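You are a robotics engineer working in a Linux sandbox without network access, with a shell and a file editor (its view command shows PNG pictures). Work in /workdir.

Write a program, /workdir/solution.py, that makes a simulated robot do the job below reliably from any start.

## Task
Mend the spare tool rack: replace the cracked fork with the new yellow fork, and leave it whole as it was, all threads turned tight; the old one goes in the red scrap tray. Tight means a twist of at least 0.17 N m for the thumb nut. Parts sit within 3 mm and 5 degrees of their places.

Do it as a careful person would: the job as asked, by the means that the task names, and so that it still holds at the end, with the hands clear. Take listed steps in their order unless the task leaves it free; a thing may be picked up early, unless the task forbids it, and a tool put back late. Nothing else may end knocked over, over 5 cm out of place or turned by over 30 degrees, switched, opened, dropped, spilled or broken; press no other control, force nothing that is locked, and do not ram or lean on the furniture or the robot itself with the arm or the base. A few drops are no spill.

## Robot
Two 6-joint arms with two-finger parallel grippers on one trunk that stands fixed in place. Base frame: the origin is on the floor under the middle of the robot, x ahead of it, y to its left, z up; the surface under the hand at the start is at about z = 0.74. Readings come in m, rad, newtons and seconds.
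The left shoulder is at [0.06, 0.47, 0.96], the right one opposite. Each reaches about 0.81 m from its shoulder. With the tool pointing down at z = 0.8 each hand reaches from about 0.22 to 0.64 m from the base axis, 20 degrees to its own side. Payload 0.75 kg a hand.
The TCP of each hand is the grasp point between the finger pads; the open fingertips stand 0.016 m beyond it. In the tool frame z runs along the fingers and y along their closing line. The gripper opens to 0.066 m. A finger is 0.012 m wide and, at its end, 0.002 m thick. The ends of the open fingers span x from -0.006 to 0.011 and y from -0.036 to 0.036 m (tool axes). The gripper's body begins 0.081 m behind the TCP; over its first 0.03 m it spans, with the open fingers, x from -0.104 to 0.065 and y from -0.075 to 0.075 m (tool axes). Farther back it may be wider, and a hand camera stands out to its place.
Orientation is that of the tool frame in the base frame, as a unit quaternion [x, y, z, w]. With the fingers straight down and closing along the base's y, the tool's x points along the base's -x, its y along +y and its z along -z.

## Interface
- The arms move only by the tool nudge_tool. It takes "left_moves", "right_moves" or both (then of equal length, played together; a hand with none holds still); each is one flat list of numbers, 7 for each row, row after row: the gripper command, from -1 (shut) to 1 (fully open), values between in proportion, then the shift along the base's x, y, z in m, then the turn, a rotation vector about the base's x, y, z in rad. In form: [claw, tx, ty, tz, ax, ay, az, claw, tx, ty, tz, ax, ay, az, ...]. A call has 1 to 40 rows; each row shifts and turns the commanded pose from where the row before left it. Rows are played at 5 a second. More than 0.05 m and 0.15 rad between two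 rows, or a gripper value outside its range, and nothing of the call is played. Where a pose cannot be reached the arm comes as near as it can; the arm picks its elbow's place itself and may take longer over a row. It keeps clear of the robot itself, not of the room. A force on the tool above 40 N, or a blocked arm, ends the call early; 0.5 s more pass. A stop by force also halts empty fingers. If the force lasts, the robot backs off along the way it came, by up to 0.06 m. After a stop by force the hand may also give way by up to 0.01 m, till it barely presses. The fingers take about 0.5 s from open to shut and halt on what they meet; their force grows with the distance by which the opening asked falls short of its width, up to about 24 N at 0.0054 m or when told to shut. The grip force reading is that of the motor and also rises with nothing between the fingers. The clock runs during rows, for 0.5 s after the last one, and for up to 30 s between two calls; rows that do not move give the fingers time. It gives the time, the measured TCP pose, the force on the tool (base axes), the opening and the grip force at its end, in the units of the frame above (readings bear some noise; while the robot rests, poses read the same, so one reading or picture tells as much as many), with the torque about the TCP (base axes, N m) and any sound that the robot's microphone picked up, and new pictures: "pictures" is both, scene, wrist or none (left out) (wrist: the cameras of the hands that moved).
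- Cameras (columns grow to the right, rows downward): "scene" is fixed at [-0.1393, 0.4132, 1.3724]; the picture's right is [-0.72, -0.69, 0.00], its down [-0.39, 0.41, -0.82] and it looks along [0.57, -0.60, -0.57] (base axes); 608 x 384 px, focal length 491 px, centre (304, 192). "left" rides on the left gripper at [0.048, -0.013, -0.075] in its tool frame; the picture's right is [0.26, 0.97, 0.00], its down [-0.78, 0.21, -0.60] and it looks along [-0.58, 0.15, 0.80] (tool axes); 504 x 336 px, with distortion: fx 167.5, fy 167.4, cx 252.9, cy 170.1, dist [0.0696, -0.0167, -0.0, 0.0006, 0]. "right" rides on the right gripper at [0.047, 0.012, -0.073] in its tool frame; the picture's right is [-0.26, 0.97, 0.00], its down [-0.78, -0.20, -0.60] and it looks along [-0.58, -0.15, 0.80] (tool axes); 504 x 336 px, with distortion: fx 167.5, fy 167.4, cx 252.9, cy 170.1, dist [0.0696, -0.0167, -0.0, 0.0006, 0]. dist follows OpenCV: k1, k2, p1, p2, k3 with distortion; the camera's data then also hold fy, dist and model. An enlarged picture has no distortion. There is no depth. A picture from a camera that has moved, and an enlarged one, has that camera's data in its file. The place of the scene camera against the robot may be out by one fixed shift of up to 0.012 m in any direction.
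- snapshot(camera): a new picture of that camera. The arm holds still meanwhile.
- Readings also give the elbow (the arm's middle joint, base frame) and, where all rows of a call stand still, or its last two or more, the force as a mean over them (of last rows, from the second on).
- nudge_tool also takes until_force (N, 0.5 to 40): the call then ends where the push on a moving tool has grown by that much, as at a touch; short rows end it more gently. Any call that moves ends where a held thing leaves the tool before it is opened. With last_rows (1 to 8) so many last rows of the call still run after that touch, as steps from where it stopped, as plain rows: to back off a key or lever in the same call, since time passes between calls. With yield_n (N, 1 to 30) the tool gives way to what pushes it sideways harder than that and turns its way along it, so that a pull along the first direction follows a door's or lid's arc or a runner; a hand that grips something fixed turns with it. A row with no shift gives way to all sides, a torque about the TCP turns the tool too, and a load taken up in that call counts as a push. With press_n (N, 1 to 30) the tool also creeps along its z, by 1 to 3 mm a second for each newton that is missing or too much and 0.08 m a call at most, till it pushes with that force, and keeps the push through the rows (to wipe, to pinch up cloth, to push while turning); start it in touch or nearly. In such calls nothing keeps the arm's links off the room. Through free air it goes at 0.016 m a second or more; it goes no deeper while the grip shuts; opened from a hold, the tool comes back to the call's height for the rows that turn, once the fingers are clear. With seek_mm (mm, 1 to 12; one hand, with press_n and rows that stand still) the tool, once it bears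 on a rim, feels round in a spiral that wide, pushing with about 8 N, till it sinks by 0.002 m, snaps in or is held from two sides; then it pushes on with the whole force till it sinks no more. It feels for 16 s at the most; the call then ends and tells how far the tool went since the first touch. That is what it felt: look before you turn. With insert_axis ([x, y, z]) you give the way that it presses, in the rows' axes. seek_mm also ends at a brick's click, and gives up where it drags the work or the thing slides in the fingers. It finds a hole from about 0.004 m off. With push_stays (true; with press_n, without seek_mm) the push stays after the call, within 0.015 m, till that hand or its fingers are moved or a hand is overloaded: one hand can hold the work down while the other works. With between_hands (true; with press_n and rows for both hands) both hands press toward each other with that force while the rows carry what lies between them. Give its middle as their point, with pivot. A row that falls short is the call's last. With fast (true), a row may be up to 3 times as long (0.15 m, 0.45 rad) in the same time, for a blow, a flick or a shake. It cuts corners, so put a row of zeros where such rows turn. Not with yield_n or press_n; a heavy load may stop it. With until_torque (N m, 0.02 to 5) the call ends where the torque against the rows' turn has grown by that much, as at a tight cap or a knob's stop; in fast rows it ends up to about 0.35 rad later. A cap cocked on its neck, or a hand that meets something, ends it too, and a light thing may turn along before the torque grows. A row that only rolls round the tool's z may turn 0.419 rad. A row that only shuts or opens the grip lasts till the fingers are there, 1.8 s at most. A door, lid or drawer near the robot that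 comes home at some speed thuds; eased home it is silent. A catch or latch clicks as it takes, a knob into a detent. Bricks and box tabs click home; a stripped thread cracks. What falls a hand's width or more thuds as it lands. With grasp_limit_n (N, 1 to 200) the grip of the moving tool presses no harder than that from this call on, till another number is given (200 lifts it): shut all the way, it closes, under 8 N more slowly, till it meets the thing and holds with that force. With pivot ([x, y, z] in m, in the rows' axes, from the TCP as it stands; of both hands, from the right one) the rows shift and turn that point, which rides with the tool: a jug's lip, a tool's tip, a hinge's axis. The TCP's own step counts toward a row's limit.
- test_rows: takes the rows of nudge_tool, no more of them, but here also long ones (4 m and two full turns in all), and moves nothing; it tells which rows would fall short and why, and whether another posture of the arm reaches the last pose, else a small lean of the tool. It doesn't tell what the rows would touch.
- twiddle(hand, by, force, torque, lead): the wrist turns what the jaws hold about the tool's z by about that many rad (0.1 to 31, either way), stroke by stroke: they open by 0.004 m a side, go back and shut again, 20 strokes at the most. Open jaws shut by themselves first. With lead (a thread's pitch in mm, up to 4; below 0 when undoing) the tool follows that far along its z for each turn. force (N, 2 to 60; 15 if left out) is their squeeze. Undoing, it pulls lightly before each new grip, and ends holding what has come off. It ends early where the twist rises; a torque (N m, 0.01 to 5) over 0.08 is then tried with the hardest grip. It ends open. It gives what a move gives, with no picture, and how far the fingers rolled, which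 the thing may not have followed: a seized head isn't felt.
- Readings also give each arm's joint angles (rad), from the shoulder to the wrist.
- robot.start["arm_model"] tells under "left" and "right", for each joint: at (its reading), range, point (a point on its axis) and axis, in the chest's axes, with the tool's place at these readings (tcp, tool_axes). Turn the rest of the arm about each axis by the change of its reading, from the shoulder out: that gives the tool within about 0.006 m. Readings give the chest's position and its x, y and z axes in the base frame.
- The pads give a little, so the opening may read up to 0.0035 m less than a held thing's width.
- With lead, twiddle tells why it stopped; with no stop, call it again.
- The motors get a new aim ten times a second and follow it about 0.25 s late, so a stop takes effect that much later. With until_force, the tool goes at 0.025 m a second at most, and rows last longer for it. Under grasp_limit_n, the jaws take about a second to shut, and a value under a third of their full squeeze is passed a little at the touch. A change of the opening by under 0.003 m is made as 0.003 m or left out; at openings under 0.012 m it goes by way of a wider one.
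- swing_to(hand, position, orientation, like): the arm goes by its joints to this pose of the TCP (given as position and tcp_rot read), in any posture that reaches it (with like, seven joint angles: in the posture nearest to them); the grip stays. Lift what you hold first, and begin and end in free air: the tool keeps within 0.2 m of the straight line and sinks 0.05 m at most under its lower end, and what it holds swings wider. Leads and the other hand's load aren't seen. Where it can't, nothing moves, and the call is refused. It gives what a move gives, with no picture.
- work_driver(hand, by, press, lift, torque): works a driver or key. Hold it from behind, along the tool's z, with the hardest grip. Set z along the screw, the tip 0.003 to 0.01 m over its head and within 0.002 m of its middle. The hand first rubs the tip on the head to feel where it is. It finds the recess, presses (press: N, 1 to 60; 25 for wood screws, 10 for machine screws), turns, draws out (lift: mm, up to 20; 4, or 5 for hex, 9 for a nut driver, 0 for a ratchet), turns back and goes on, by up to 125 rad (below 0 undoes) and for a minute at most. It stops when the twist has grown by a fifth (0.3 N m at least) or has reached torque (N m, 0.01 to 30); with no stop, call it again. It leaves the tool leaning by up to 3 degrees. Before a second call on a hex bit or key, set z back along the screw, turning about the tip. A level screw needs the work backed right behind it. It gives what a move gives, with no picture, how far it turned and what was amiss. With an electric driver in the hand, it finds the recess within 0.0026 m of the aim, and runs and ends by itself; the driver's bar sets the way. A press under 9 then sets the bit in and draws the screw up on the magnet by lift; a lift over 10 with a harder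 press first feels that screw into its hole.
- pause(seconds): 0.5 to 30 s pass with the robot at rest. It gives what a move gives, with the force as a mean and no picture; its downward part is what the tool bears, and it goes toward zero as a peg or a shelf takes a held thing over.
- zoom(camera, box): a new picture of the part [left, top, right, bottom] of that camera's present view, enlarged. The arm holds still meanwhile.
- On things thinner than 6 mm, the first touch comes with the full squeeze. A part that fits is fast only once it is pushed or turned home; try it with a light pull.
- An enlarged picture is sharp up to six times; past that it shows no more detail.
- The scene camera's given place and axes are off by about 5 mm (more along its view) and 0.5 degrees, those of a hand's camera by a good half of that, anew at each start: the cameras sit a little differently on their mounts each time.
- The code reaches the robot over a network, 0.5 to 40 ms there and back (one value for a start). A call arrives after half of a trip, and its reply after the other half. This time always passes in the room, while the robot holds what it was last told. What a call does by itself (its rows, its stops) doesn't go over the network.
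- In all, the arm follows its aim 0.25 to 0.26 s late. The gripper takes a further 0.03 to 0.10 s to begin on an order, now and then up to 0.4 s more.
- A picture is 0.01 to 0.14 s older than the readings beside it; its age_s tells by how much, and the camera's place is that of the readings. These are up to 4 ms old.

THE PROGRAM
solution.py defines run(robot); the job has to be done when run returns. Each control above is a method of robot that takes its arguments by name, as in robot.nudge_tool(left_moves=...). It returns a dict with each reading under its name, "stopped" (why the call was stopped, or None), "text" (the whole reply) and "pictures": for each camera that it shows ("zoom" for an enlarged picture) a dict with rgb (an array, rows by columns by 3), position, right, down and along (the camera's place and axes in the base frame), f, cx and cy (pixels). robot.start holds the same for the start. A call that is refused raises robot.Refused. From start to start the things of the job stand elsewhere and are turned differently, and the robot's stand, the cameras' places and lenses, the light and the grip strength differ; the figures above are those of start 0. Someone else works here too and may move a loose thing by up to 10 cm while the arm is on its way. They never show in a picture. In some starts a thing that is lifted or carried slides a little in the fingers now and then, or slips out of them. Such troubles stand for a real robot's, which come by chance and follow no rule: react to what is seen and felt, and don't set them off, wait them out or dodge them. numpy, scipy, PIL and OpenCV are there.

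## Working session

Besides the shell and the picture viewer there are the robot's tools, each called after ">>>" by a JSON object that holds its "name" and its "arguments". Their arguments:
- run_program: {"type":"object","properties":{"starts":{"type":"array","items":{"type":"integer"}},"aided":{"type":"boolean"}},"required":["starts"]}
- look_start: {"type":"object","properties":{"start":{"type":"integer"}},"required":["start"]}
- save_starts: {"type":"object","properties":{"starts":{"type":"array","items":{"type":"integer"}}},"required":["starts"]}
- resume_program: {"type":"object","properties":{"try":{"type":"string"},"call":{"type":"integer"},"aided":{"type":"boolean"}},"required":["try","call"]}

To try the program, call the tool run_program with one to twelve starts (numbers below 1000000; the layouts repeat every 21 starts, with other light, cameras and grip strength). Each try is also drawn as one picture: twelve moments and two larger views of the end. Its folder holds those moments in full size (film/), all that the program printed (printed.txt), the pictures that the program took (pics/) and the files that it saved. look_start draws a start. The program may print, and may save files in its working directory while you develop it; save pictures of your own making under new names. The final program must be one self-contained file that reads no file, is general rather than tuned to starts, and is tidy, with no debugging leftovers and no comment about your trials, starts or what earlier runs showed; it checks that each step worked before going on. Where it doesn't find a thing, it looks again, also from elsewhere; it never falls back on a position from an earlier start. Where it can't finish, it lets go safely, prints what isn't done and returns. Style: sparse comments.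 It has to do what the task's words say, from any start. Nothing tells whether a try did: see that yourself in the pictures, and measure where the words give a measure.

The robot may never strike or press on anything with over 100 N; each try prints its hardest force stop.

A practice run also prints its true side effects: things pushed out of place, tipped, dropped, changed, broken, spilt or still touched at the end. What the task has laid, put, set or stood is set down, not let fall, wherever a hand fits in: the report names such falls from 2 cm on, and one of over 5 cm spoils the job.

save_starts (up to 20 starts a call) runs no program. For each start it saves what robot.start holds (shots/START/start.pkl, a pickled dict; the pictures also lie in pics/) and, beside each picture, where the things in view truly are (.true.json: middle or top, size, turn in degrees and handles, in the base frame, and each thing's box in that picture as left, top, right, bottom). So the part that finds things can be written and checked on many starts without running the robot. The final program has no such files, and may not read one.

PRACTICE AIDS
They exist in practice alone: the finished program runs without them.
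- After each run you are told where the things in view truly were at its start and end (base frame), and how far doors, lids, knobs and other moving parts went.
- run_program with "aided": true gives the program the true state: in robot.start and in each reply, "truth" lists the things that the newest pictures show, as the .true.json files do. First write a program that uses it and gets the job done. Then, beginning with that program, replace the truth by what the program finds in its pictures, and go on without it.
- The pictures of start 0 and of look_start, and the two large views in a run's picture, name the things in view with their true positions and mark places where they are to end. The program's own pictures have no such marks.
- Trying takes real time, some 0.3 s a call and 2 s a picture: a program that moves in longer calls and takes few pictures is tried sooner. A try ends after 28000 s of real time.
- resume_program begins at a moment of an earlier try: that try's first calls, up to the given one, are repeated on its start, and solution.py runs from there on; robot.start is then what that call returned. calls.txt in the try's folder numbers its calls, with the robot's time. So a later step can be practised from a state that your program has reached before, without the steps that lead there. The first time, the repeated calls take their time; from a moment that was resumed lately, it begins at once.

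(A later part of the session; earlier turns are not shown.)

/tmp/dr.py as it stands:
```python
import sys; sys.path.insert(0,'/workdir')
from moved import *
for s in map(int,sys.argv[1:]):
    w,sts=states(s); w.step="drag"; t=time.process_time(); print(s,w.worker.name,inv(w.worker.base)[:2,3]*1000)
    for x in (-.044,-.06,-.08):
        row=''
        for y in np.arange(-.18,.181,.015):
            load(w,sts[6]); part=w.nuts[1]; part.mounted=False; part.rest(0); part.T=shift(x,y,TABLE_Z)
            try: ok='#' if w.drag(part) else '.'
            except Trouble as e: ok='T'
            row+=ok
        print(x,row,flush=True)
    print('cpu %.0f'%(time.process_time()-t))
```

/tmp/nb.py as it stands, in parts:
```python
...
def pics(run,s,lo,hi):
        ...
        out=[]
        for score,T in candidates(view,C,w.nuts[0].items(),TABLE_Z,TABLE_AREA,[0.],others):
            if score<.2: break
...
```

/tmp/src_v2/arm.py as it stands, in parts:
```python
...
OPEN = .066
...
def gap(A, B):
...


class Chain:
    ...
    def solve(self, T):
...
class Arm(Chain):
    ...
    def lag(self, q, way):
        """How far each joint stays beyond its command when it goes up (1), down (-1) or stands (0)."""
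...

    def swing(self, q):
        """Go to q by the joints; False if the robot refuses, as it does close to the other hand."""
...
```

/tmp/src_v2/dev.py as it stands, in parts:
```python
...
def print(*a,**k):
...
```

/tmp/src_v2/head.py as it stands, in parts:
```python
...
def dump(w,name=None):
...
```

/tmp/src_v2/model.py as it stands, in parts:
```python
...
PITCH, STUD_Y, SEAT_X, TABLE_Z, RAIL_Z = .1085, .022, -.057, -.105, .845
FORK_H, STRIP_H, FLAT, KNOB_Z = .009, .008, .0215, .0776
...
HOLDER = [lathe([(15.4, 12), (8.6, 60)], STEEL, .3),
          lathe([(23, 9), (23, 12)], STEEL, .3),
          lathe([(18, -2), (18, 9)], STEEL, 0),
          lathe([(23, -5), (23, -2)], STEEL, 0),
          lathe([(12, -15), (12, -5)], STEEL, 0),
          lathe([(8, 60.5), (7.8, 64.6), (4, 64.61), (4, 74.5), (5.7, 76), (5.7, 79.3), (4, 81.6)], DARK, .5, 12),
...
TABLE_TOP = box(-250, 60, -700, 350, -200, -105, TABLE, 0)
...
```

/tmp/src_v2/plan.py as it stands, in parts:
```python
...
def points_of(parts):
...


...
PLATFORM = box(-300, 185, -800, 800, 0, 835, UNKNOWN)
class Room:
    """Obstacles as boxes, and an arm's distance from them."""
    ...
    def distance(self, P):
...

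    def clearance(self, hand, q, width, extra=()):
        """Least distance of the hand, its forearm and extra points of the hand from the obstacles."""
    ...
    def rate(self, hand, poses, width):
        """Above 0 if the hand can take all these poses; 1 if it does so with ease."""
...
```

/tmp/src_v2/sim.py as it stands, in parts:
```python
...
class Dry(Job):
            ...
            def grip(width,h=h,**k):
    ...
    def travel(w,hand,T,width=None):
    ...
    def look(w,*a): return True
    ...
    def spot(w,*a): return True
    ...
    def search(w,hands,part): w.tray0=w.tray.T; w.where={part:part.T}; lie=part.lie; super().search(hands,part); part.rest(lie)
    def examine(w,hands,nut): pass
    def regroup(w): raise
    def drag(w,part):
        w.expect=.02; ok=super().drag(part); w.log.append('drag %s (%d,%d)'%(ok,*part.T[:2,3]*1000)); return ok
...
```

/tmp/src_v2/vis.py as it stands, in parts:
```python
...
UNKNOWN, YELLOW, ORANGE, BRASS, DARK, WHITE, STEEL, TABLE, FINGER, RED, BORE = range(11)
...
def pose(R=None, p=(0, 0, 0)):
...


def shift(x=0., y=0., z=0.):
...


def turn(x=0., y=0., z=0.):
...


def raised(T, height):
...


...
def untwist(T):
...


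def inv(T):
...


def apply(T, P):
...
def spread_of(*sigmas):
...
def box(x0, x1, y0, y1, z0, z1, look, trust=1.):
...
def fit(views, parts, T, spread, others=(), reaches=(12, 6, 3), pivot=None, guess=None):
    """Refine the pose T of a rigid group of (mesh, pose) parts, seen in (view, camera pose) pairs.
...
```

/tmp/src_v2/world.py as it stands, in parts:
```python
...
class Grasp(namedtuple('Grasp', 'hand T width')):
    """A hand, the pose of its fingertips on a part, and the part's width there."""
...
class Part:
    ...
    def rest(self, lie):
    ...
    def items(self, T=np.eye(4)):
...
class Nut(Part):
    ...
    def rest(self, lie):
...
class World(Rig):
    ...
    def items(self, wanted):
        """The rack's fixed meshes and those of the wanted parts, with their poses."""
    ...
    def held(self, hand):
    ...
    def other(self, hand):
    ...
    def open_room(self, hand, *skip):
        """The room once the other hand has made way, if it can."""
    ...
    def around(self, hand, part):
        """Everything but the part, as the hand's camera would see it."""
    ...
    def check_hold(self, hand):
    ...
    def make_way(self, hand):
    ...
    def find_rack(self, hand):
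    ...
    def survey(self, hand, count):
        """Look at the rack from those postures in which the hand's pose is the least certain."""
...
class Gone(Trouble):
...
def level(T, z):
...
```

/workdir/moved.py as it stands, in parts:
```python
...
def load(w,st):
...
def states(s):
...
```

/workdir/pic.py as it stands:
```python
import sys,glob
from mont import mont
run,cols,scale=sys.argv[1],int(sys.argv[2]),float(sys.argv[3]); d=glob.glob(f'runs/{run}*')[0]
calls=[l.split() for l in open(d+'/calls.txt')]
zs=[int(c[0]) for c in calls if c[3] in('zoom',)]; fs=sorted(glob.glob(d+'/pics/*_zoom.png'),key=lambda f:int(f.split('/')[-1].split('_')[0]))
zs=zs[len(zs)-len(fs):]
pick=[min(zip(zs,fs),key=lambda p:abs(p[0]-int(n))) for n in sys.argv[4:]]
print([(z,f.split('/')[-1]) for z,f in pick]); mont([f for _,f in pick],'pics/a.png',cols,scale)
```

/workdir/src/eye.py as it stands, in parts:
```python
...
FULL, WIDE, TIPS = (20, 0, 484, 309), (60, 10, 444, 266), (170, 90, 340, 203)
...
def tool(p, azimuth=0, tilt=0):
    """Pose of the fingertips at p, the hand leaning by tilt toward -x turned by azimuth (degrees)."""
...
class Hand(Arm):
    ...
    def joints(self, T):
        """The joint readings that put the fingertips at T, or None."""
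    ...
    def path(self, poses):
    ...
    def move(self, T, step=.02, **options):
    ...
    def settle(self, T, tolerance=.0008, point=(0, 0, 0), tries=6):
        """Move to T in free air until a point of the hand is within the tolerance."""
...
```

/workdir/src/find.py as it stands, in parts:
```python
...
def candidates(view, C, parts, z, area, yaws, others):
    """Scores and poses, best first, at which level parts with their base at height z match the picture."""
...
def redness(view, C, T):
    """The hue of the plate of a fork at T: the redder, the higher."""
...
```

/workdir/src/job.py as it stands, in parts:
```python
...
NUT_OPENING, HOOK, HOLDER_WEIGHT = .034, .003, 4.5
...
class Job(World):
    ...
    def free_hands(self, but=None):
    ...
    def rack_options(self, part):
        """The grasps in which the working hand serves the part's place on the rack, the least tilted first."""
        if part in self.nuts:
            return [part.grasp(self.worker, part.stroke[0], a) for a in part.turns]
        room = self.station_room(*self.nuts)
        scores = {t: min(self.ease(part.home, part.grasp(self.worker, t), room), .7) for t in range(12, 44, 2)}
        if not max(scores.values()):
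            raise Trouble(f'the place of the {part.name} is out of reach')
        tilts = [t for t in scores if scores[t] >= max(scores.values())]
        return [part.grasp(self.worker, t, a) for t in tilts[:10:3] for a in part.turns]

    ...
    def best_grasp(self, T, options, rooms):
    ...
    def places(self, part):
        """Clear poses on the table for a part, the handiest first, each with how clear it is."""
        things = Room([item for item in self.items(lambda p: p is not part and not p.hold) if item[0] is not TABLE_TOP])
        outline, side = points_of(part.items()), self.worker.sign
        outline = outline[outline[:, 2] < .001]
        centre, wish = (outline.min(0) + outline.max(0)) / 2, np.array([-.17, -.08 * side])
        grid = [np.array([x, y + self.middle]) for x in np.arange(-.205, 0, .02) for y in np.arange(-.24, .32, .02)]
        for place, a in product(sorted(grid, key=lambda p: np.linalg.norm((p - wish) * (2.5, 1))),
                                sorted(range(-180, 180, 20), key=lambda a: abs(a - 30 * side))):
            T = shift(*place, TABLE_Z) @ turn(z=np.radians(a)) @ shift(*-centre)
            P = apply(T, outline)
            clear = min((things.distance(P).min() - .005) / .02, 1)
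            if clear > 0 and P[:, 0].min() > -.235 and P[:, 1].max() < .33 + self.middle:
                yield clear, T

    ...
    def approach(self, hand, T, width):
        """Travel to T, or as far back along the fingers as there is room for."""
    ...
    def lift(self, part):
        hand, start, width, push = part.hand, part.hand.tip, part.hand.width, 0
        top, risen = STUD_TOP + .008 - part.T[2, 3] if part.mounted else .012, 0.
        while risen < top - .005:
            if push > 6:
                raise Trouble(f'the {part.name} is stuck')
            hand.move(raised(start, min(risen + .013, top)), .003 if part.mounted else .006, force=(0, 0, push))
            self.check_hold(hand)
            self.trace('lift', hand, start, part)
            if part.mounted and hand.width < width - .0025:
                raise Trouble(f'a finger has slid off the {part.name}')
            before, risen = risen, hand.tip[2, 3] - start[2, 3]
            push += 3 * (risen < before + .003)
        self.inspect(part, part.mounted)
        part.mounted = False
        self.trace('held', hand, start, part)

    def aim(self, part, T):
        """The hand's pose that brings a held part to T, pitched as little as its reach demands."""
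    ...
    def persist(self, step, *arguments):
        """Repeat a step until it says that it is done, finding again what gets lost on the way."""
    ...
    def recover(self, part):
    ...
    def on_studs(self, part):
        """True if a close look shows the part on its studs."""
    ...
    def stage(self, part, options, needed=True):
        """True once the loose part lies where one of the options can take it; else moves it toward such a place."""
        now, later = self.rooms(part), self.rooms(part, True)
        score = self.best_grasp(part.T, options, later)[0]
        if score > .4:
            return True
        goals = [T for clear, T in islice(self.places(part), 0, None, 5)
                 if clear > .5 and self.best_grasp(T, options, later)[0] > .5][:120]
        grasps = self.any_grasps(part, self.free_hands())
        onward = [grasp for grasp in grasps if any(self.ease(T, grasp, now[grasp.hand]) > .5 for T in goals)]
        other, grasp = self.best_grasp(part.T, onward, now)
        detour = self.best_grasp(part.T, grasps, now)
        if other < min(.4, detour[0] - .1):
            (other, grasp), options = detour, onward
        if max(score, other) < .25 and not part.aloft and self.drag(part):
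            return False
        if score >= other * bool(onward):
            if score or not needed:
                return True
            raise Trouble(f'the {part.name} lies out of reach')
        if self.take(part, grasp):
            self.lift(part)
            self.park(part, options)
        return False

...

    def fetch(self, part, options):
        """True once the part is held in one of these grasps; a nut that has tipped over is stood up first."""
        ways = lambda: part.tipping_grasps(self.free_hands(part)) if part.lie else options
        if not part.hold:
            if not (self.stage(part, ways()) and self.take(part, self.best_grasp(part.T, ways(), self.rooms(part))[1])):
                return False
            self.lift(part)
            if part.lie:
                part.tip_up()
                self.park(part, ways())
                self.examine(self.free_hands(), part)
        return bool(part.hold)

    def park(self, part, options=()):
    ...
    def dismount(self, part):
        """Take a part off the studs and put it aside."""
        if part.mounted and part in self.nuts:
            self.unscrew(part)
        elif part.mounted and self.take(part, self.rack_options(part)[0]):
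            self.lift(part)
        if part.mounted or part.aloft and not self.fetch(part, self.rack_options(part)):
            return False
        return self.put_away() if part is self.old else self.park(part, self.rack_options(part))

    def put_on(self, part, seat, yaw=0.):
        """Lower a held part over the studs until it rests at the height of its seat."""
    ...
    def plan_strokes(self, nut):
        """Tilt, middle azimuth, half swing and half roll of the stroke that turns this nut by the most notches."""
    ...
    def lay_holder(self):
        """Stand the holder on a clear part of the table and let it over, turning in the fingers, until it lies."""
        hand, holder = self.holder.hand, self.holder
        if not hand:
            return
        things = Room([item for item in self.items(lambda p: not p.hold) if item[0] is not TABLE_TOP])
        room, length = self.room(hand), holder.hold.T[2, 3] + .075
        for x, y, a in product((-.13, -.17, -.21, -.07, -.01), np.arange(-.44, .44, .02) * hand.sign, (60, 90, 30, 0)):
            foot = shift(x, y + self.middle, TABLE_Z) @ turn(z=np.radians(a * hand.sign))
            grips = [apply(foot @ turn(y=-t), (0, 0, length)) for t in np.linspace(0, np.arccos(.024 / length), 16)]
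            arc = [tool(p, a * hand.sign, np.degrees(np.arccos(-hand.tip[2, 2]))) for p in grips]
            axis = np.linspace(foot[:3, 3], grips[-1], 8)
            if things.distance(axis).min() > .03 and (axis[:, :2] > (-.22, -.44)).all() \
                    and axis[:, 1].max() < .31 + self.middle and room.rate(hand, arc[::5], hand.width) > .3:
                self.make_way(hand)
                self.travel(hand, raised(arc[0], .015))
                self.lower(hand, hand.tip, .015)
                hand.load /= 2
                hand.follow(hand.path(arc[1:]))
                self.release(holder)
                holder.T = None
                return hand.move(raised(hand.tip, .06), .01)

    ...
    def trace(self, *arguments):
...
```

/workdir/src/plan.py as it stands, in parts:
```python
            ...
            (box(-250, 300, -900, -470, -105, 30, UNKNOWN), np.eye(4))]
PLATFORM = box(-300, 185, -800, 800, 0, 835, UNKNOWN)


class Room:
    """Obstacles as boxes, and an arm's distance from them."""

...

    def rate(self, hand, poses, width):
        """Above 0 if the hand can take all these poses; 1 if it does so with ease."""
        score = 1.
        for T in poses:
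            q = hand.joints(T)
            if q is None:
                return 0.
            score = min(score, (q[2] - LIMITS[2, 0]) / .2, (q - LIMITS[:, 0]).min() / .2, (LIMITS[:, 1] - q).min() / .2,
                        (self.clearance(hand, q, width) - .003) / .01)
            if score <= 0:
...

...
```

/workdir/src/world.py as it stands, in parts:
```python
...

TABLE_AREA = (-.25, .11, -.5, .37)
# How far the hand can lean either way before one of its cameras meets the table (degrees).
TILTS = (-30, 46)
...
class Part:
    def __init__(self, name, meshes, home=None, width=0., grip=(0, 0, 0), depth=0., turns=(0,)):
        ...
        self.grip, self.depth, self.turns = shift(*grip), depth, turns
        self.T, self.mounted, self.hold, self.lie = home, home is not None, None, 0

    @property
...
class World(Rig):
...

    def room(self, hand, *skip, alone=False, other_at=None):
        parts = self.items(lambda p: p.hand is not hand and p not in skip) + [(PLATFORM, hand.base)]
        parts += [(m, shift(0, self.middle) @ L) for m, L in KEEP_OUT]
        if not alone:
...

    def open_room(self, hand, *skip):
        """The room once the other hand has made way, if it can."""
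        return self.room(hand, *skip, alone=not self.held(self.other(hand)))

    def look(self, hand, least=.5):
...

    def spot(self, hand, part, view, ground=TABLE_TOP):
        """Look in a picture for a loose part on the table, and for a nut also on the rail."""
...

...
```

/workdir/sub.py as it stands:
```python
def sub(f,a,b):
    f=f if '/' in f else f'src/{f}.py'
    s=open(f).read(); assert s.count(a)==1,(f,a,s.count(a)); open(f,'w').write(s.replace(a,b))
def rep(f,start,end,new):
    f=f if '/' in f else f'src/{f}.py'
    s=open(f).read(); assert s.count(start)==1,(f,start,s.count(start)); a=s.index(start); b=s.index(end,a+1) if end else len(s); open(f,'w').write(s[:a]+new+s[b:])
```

View /workdir/runs/059_start169/film.png

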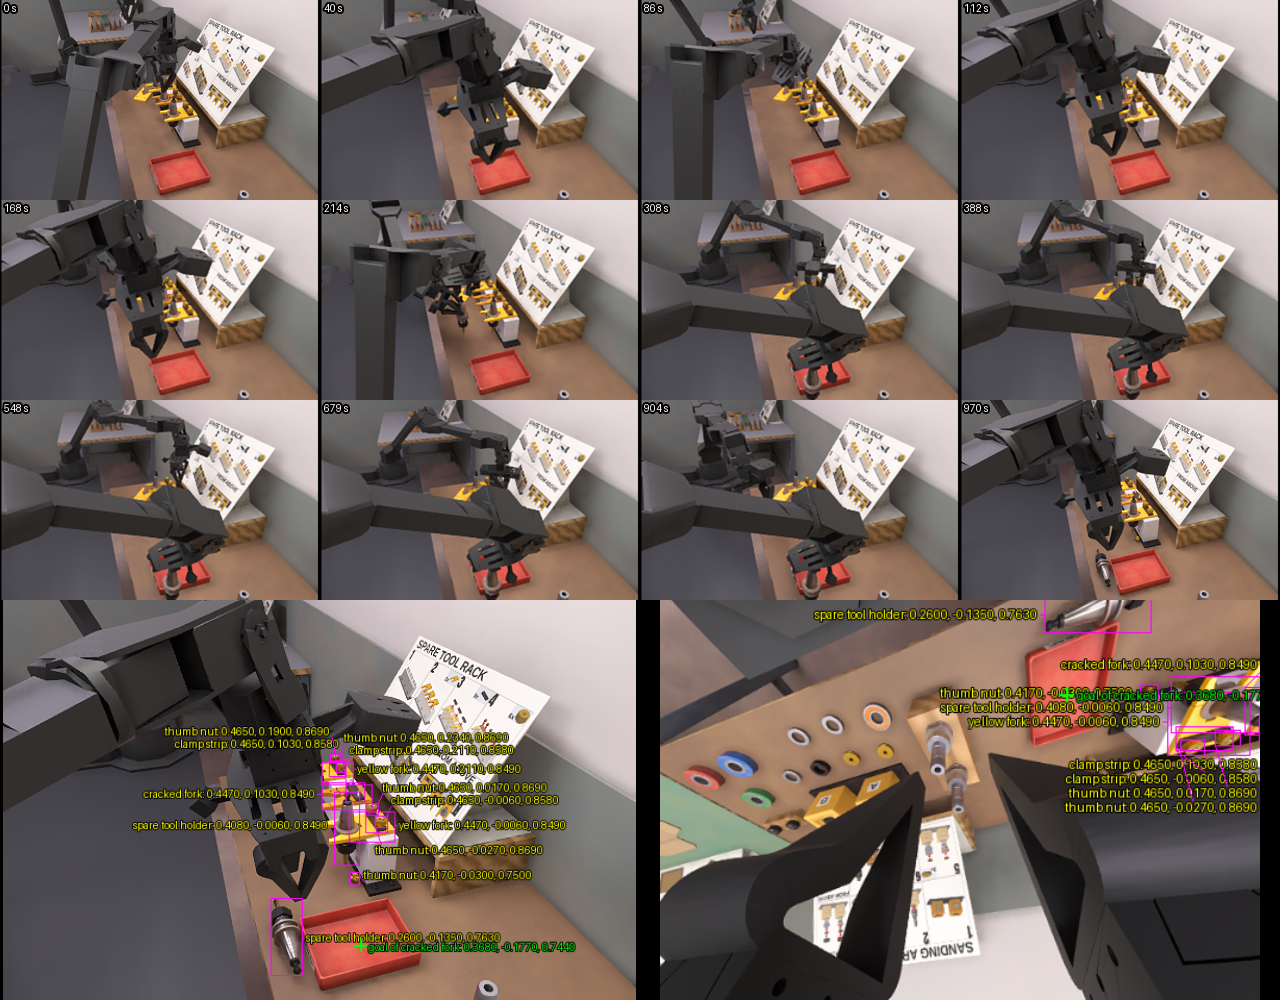

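```bash
cd /workdir && python3 - <<'EOF'
import sys; sys.path.insert(0,'.')
from sub import *
sub('plan','''PLATFORM = box(-300, 185, -800, 800, 0, 835, UNKNOWN)
''','''PLATFORM = box(-300, 185, -800, 800, 0, 835, UNKNOWN)
# A tool holder as a stack of octagons, for where its bounding boxes are too coarse.
HOLDER_SLICES = [(box(-r, r, -.41 * r, .41 * r, low, high, UNKNOWN), turn(z=k * np.pi / 4)) for k in range(4)
                 for r, low, high in ((5, -75, -42), (17, -42, -5), (23, -5, 12), (15, 12, 40), (11, 40, 54), (8.5, 54, 82))]
''')
sub('world','''        self.T, self.mounted, self.hold, self.lie = home, home is not None, None, 0
''','''        self.T, self.mounted, self.hold, self.lie, self.awkward = home, home is not None, None, 0, False
''')
sub('world','''    def room(self, hand, *skip, alone=False, other_at=None):
        parts = self.items(lambda p: p.hand is not hand and p not in skip) + [(PLATFORM, hand.base)]
''','''    def things(self, *skip):
        """What stands on the table."""
        return Room([item for item in self.items(lambda p: not p.hold and p not in skip) if item[0] is not TABLE_TOP])

    def room(self, hand, *skip, alone=False, other_at=None, fine=False):
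        parts = self.items(lambda p: p.hand is not hand and p not in skip) + [(PLATFORM, hand.base)]
        if fine:
            slices = [(m, T @ L) for mesh, T in parts if mesh is HOLDER[0] for m, L in HOLDER_SLICES]
            parts = [item for item in parts if item[0] not in HOLDER] + slices
''')
sub('world','''    def open_room(self, hand, *skip):
        """The room once the other hand has made way, if it can."""
        return self.room(hand, *skip, alone=not self.held(self.other(hand)))
''','''    def open_room(self, hand, *skip, fine=False):
        """The room once the other hand has made way, if it can."""
        return self.room(hand, *skip, alone=not self.held(self.other(hand)), fine=fine)
''')
rep('world','    def spot(self, hand, part, view','    def examine(','''    def spot(self, hand, part, view, floor=TABLE_Z):
        """Look in a picture for a loose part on the table, and for a nut also on the rail."""
        C, others, nut = hand.tip @ hand.mount, self.around(hand, part), part in self.nuts
        yaws = [0.] if nut else np.radians(np.arange(0, 360 / len(part.turns), 5))
        area = (-.25, .11, -.4 if nut else -.5, .37) if floor else (-.035, .028, self.middle - .16, self.middle + .16)
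        best = 1.15, None
        for score, T in candidates(view, C, part.items(), floor, area, yaws, others):
            if score < .3:
                break
            G, share, _ = fit([(view, C)], part.items(), T, spread_of(.008, .008, .002, .01, .01, .08), others, (10, 6, 3))
            self.trace(f'spot {score:.2f} {share:.2f}', hand, hand.tip, part)
            if part in (self.old, self.new) and (redness(view, C, G) > self.orange[hand.name]) != (part is self.old):
                continue
            best = max(best, (score + share * (share > .4), G), key=first)
        if best[1] is None:
            return nut and floor < 0 and self.spot(hand, part, view, 0.)
        part.T = level(best[1], floor)
        return True

    def look_for(self, hands, part, place):
        """Look for a part from above a place on the table, from the front if a fork hangs over that."""
        rooms, things = {hand: self.open_room(hand) for hand in hands}, self.things(part)
        target = np.array([*place, TABLE_Z + .01 if part.T is None else part.T[2, 3] + .01])
        for margin, tilt, azimuth, hand in product((.012, -1), (0, 10, 20, 30, 40), (0, 30, 60, -20), hands):
            T = tool((*place, TABLE_Z), azimuth * hand.sign, tilt) @ shift(z=-.22 / np.cos(np.radians(tilt)))
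            sight = np.linspace(target, (T @ hand.mount)[:3, 3], 41)[3:]
            if (part not in self.nuts or things.distance(sight).min() > margin) and rooms[hand].rate(hand, [T], OPEN) > .7:
                self.make_way(hand)
                self.travel(hand, T, None if self.held(hand) else OPEN)
                return self.spot(hand, part, hand.look(FULL))
        return False

    def search(self, hands, part):
        """Look over the table, at the last known place first, until a loose part is found."""
        near = np.array([-.17, self.middle]) if part.T is None else part.T[:2, 3]
        places, part.T = [np.clip(near, (-.19, -.42), (0, .3))], None
        part.rest(0)
        under_forks = [(-.055, y + self.middle) for y in (-.14, -.06, .06, .14) if part in self.nuts]
        for xs, y0, more in (((-.17, -.04), -.36, under_forks), ((-.22, -.1, .02), -.28, [])):
            grid = [(x, y + self.middle) for x in xs for y in np.arange(y0, .33, .16) if x < -.09 or abs(y) > .16]
            places += sorted(grid + more, key=lambda p: np.linalg.norm(p - near))
        for place in places:
            for again in range(4):
                if not self.look_for(hands, part, place):
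                    break
                place, moved = part.T[:2, 3], np.linalg.norm(part.T[:2, 3] - place)
                if again and moved < .015:
                    if part in self.nuts:
                        self.examine(hands, part)
                    return
        raise Gone(f'the {part.name} is not to be seen')

''')
sub('world','TABLE_AREA = (-.25, .11, -.5, .37)\n','')
sub('job','''        things = Room([item for item in self.items(lambda p: p is not part and not p.hold) if item[0] is not TABLE_TOP])
        outline, side = points_of(part.items()), self.worker.sign
''','''        things, outline, side = self.things(part), points_of(part.items()), self.worker.sign
''')
sub('job','''        things = Room([item for item in self.items(lambda p: not p.hold) if item[0] is not TABLE_TOP])
        room, length = self.room(hand), holder.hold.T[2, 3] + .075
''','''        things, room, length = self.things(), self.room(hand), holder.hold.T[2, 3] + .075
''')
sub('job','''        part.mounted = False
        if not (near and self.on_studs(part)):
            self.search(self.free_hands() or [self.worker], part)
''','''        part.mounted, last, lie = False, part.T, part.lie
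        if not (near and self.on_studs(part)):
            self.search(self.free_hands() or [self.worker], part)
            # A nut that leans on something, or that was lost without having moved, lies in no known way.
            leaning = self.things(part).distance(apply(part.T, [(0, 0, .005)]))[0] < .017
            unmoved = part.lie == lie and gap(last, part.T)[0] < .005
            part.awkward = part in self.nuts and not part.aloft and (leaning or unmoved)
''')
sub('job','''        now, later = self.rooms(part), self.rooms(part, True)
        score = self.best_grasp(part.T, options, later)[0]
''','''        if part.awkward and self.retrieve(part):
            return False
        now, later = self.rooms(part), self.rooms(part, True)
        score = self.best_grasp(part.T, options, later)[0]
''')
sub('job','''        if max(score, other) < .25 and not part.aloft and self.drag(part):
''','''        if max(score, other) < .25 and not part.aloft and (self.retrieve if part in self.nuts else self.drag)(part):
''')
sub('job','''        if part in self.nuts:
            return [((0, 0, .011), None, .04)]
''','')
sub('job','''    def fetch(self, part, options):''','''    def retrieve(self, nut):
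        """Pinch a nut in an awkward place, however it lies, and put it down in the open; False if it is out of reach."""
        rooms, best = {hand: self.open_room(hand, nut, fine=True) for hand in self.free_hands()}, (0.,)
        for (ahead, z), tilt, a, hand in product(((.004, .009), (.001, .012), (.001, .007)), (36, 46, 50, 54, 57, 24, 12),
                                                 (0, 10, -10, 20, -20, 30, -30, 50, 70), rooms):
            way = shift(*nut.T[:3, 3]) @ turn(z=np.radians(a * hand.sign))
            T, out = way @ tool((ahead, 0, z), 0, tilt), way @ tool((-.024, 0, z + .002), 0, tilt)
            poses = [T @ shift(z=-back) for back in (0, .007, .015, .035)] + [out, out @ shift(z=-.03)]
            if best[0] < .6:
                best = max(best, (rooms[hand].rate(hand, poses, NUT_OPENING), hand, T, out), key=first)
        if not best[0]:
            return False
        _, hand, T, out = best
        self.trace(f'retrieve {best[0]:.2f} {untwist(T)[3:] * 57}', hand, hand.tip, nut)
        self.make_way(hand)
        self.approach(hand, T @ shift(z=-.06), NUT_OPENING)
        self.look(hand)
        hand.settle(T @ shift(z=-.035), .002)
        self.look(hand)
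        hand.settle(T @ shift(z=-.02), .0015)
        hand.settle(T, .0015, tries=3)
        self.trace('true at', hand, T, nut)
        hand.grip(0)
        nut.rest(0)
        nut.hold, nut.awkward = Grasp(hand, inv(nut.T) @ hand.tip, nut.width), False
        hand.move(out, .004)
        hand.move(out @ shift(z=-.03), .006)
        self.trace('true out', hand, out, nut)
        self.check_hold(hand)
        self.park(nut, self.rack_options(nut))
        self.examine(self.free_hands(), nut)
        return True

    def fetch(self, part, options):''')
sub('job','''        if part.mounted or part.aloft and not self.fetch(part, self.rack_options(part)):
            return False
''','''        if part.mounted or part.aloft and not self.fetch(part, self.rack_options(part)):
            return False
        if part.awkward:
            self.retrieve(part)
''')
sub('src/sim.py',"    def drag(w,part):","""    def retrieve(w,part):
        w.expect=.02; ok=super().retrieve(part); w.log.append('retrieve %s'%ok); return ok
    def drag(w,part):""")
sub('/tmp/dr.py',"w.drag(part)","w.retrieve(part)")
sub('/tmp/dr.py',"(-.044,-.06,-.08)","(-.044,-.049)")
sub('/tmp/nb.py',"TABLE_AREA","(-.25,.11,-.4,.37)")
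EOF
grep -n "TABLE_AREA\|ground" src/*.py | grep -v "^src/dev"; export OMP_NUM_THREADS=1; (timeout 550 python3 /tmp/dr.py 0 6 > /tmp/k0.txt 2>&1 &); timeout 550 python3 /tmp/dr.py 1 7; sleep 2; cat /tmp/k0.txt
```

```text
1 left [465. 103.]
-0.044 #.#.#############..#..###
-0.049 ###.##############.##.###
cpu 247
7 right [515.   3.]
-0.044 ######.#.######..........
-0.049 ######.##########........
cpu 35
0 right [465.   3.]
-0.044 ###..#.#.#######.###.....
-0.049 ###..#.#############.....
```

```bash
cd /workdir && cat > /tmp/dr3.py <<'EOF'
import sys; sys.path.insert(0,'/workdir')
from moved import *
s=int(sys.argv[1]); w,sts=states(s); load(w,sts[6]); hand=w.worker; nut=w.nuts[1]; nut.mounted=False
for x in (-.044,-.049):
  for y in hand.sign*np.arange(-.145,-.07,.008):
    nut.T=shift(x,y,TABLE_Z); room=w.open_room(hand,nut,fine=True); res=[]
    for op in (.034,.03):
        best=(-1,)
        for (ahead,z),tilt,a in product(((.004,.009),(.001,.012),(.001,.007),(-.002,.01)),(50,54,57),(0,10,-10,20,-20,30,-30)):
            way=shift(*nut.T[:3,3])@turn(z=np.radians(a*hand.sign)); T,out=way@tool((ahead,0,z),0,tilt),way@tool((-.024,0,z+.002),0,tilt)
            poses=[T@shift(z=-b) for b in (0,.007,.015,.035)]+[out,out@shift(z=-.03)]
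            q=hand.joints(T)
            if q is None or room.clearance(hand,q,op)<best[0]: continue
            qs=[hand.joints(P) for P in poses]
            if any(q is None for q in qs): continue
            c=[room.clearance(hand,q,op) for q in qs]; best=max(best,(min(c),int(np.argmin(c)),ahead,z,tilt,a))
        res.append('%.1f %s'%(best[0]*1000,best[1:]))
    print('%.0f %.0f'%(x*1000,y*1000),res,flush=True)
EOF
export OMP_NUM_THREADS=1; timeout 550 python3 /tmp/dr3.py 0; cat /tmp/k0.txt
```

```text
-44 -145 ['5.7 (4, -0.002, 0.01, 50, 20)', '5.7 (4, -0.002, 0.01, 50, 20)']
-44 -137 ['2.4 (0, 0.001, 0.012, 54, 20)', '2.4 (0, 0.001, 0.012, 54, 20)']
-44 -129 ['1.1 (4, 0.001, 0.012, 54, 30)', '1.1 (4, 0.001, 0.012, 54, 30)']
-44 -121 ['3.8 (0, -0.002, 0.01, 54, 30)', '3.8 (0, -0.002, 0.01, 54, 30)']
-44 -113 ['5.3 (0, 0.001, 0.012, 57, -10)', '5.3 (0, 0.001, 0.012, 57, -10)']
-44 -105 ['4.8 (4, 0.001, 0.012, 57, -10)', '4.8 (4, 0.001, 0.012, 57, -10)']
-44 -97 ['3.0 (1, 0.001, 0.012, 57, 0)', '1.8 (0, 0.001, 0.007, 57, 0)']
-44 -89 ['1.4 (0, -0.002, 0.01, 54, -20)', '1.4 (0, -0.002, 0.01, 54, -20)']
-44 -81 ['1.4 (0, -0.002, 0.01, 54, -10)', '1.5 (1, 0.001, 0.012, 54, -10)']
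-44 -73 ['4.3 (2, -0.002, 0.01, 50, -10)', '4.3 (2, -0.002, 0.01, 50, -10)']
-49 -145 ['6.4 (4, 0.001, 0.012, 50, 20)', '6.4 (4, 0.001, 0.012, 50, 20)']
-49 -137 ['3.8 (0, -0.002, 0.01, 50, 20)', '3.8 (0, -0.002, 0.01, 50, 20)']
-49 -129 ['2.3 (0, 0.001, 0.012, 50, 30)', '2.3 (0, 0.001, 0.012, 50, 30)']
-49 -121 ['3.1 (0, -0.002, 0.01, 50, 30)', '3.1 (0, -0.002, 0.01, 50, 30)']
-49 -113 ['6.8 (0, 0.001, 0.012, 57, -10)', '6.8 (0, 0.001, 0.012, 57, -10)']
-49 -105 ['5.9 (4, -0.002, 0.01, 54, -10)', '5.9 (4, -0.002, 0.01, 54, -10)']
-49 -97 ['5.3 (0, -0.002, 0.01, 54, 0)', '4.8 (0, -0.002, 0.01, 57, 0)']
-49 -89 ['4.0 (1, -0.002, 0.01, 57, 0)', '4.8 (0, -0.002, 0.01, 57, 0)']
-49 -81 ['3.2 (0, 0.001, 0.012, 54, -20)', '3.3 (0, -0.002, 0.01, 54, 0)']
-49 -73 ['6.2 (0, -0.002, 0.01, 50, -10)', '6.2 (0, -0.002, 0.01, 50, -10)']
0 right [465.   3.]
-0.044 ###..#.#.#######.###.....
-0.049 ###..#.#############.....
```

```bash
cd /workdir && python3 - <<'EOF'
import sys; sys.path.insert(0,'.')
from sub import *
sub('plan','def rate(self, hand, poses, width):','def rate(self, hand, poses, width, margin=.003):')
sub('plan','(self.clearance(hand, q, width) - .003) / .01)','(self.clearance(hand, q, width) - margin) / .01)')
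sub('job','''            if best[0] < .6:
                best = max(best, (rooms[hand].rate(hand, poses, NUT_OPENING), hand, T, out), key=first)
''','''            if best[0] < .7:
                score = rooms[hand].rate(hand, poses, NUT_OPENING, 0)
                best = max(best, (score * (1 if ahead > 0 else .6), hand, T, out), key=first)
''')
sub('job','''product(((.004, .009), (.001, .012), (.001, .007)), (36, 46, 50, 54, 57, 24, 12),''','''product(((.004, .009), (.001, .012), (-.002, .01)), (36, 46, 50, 54, 57, 24, 12),''')
EOF
cat > /tmp/main.py <<'EOF'
def main(robot):
    spy=Spy(robot,N); st=dict(robot.start); pics={}
    for c in ('left','right'): r=spy.snapshot(camera=c); pics[c]=r['pictures'][c]
    st.update(spy.pause(seconds=.5)); st['pictures']=pics; spy.start=st
    w=Dev(spy); w.rack=pose(None,RACK)
    h=w.hands[SIDE]; o=w.other(h); o.claw=-1.; o.load=HOLDER_WEIGHT
    h.swing(h.q-h.lag(h.q,0)); h.grip(OPEN); h.swing(h.solve(raised(h.read,.08)))
    w.holder.mounted=False; w.holder.T=None; w.strip.mounted=True
    for k in GONE: w.nuts[k].mounted=False; w.nuts[k].T=None
    assert w.find_rack(h); w.worker,w.helper=h,o
    w.holder.T=shift(*apply(o.tip,(0,0,-.009))[:3])@shift(z=-KNOB_Z); w.holder.hold=Grasp(o,inv(w.holder.T)@o.tip,.0105)
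    w.survey(h,4)
    for n in w.nuts: n.stroke=w.plan_strokes(n)
    w.new.T=level(inv(w.rack)@pose(None,NEW[:3])@turn(z=np.radians(NEW[3]-90))@shift(.018,0,-.004),TABLE_Z); w.tray.T=shift(-.097,-.28,TABLE_Z)
    if len(GONE)>1: w.nuts[0].T=shift(-.184,.079,TABLE_Z)
    nut=w.nuts[GONE[-1]]; nut.T=shift(*LAST)
    dump(w,'lost')
    w.recover(nut); print('awkward',nut.awkward); w.persist(w.dismount,nut)
    w.persist(w.fetch,nut,w.rack_options(nut))
    print('DONE',w.robot.n,w.robot.t)
EOF
cp /tmp/main.py /tmp/main_nb.py; sed -n 285,300p runs/059_start168/calls.txt; awk '$1>270 && $1<300' runs/059_start169/calls.txt | tr '\n' ';'; python3 pic.py 059_start169 2 1.2 275 283 287 291
```

```text
285 612.0 s nudge_tool
286 617.4 s nudge_tool
287 618.7 s nudge_tool
288 620.1 s nudge_tool
289 621.4 s nudge_tool
290 622.2 s swing_to
291 625.9 s nudge_tool
292 627.3 s nudge_tool
293 628.6 s nudge_tool
294 630.8 s nudge_tool
295 631.8 s pause
296 631.9 s zoom
297 638.8 s nudge_tool
298 639.6 s swing_to
299 644.4 s nudge_tool
300 646.3 s nudge_tool
271 752.0 s swing_to;272 758.0 s nudge_tool;273 759.3 s nudge_tool;274 760.6 s nudge_tool;275 762.7 s nudge_tool;276 763.8 s pause;277 763.8 s zoom;278 771.2 s nudge_tool;279 772.0 s swing_to;280 774.9 s nudge_tool;281 776.0 s nudge_tool;282 777.1 s pause;283 777.1 s zoom;284 779.2 s nudge_tool;285 779.9 s nudge_tool;286 780.9 s pause;287 780.9 s zoom;288 785.2 s nudge_tool;289 785.9 s nudge_tool;290 786.9 s pause;291 786.9 s zoom;292 787.8 s swing_to;293 794.1 s nudge_tool;294 794.9 s nudge_tool;295 795.9 s pause;296 795.9 s zoom;297 797.9 s nudge_tool;298 798.7 s nudge_tool;299 799.7 s pause;[(277, '323_zoom.png'), (283, '329_zoom.png'), (287, '333_zoom.png'), (291, '337_zoom.png')]
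```

```bash
cd /workdir && ls && wc -l src/*.py solution.py && cat /tmp/main_nb.py && cat mk.sh && cat build.py
```

```text
batch.py
batch2.py
build.py
downs.py
extract.py
final_v1.py
final_v2.py
kal.py
lint.py
logsum.py
mk.sh
mont.py
moved.py
onrail.py
ov.py
pic.py
pics
pushes.py
rect.py
replay.py
res.py
resid.py
runs
seats.py
servo.py
shots
solution.py
src
start0
strokes.py
sub.py
truths.txt
twists.py
   150 src/arm.py
    26 src/dbg.py
    41 src/dev.py
   139 src/eye.py
    83 src/find.py
    48 src/head.py
  1008 src/job.py
    30 src/kin.py
    11 src/main.py
     6 src/main_dev.py
    20 src/main_tip.py
    26 src/mock.py
    66 src/model.py
    10 src/ovl.py
   110 src/plan.py
    63 src/sim.py
   278 src/vis.py
   344 src/world.py
  2099 solution.py
  4558 total
def main(robot):
    spy=Spy(robot,N); st=dict(robot.start); pics={}
    for c in ('left','right'): r=spy.snapshot(camera=c); pics[c]=r['pictures'][c]
    st.update(spy.pause(seconds=.5)); st['pictures']=pics; spy.start=st
    w=Dev(spy); w.rack=pose(None,RACK)
    h=w.hands[SIDE]; o=w.other(h); o.claw=-1.; o.load=HOLDER_WEIGHT
    h.swing(h.q-h.lag(h.q,0)); h.grip(OPEN); h.swing(h.solve(raised(h.read,.08)))
    w.holder.mounted=False; w.holder.T=None; w.strip.mounted=True
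    for k in GONE: w.nuts[k].mounted=False; w.nuts[k].T=None
    assert w.find_rack(h); w.worker,w.helper=h,o
    w.holder.T=shift(*apply(o.tip,(0,0,-.009))[:3])@shift(z=-KNOB_Z); w.holder.hold=Grasp(o,inv(w.holder.T)@o.tip,.0105)
    w.survey(h,4)
    for n in w.nuts: n.stroke=w.plan_strokes(n)
    w.new.T=level(inv(w.rack)@pose(None,NEW[:3])@turn(z=np.radians(NEW[3]-90))@shift(.018,0,-.004),TABLE_Z); w.tray.T=shift(-.097,-.28,TABLE_Z)
    if len(GONE)>1: w.nuts[0].T=shift(-.184,.079,TABLE_Z)
    nut=w.nuts[GONE[-1]]; nut.T=shift(*LAST)
    dump(w,'lost')
    w.recover(nut); print('awkward',nut.awkward); w.persist(w.dismount,nut)
    w.persist(w.fetch,nut,w.rack_options(nut))
    print('DONE',w.robot.n,w.robot.t)
python3 build.py vis model arm eye find plan world job head src/dev.py ${1:-/tmp/main.py} && python3 -c "import solution"
import sys,re
local=('vis','model','kin','arm','eye','plan','job','find','world')
final=sys.argv[-1]=='main'
out=[];imports=[]
for f in sys.argv[1:]:
    s=open(f if '/' in f else f'src/{f}.py').read()
    if final:
        s=s.replace('\n    def trace(self, *arguments):\n        pass\n','')
        s=re.sub(r'^ *self\.trace\(.*\n','',s,flags=re.M)
    keep=[]
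    for l in s.split('\n'):
        m=re.match(r'from (\w+) import \*',l)
        if m and m.group(1) in local: continue
        if re.match(r'(import|from) ',l):
            if l not in imports: imports.append(l)
            continue
        keep.append(l)
    out.append('\n'.join(keep).strip('\n'))
std=[l for l in imports if l.split()[1] in ('collections','itertools')]
rest=sorted((l for l in imports if l not in std),key=lambda l:(l.startswith('from'),l))
top=open('src/top.txt').read() if final else ''
open('solution.py','w').write(top+'\n'.join(sorted(std))+'\n\n'+'\n'.join(rest)+'\n\n'+'\n\n\n'.join(out)+'\n')
```

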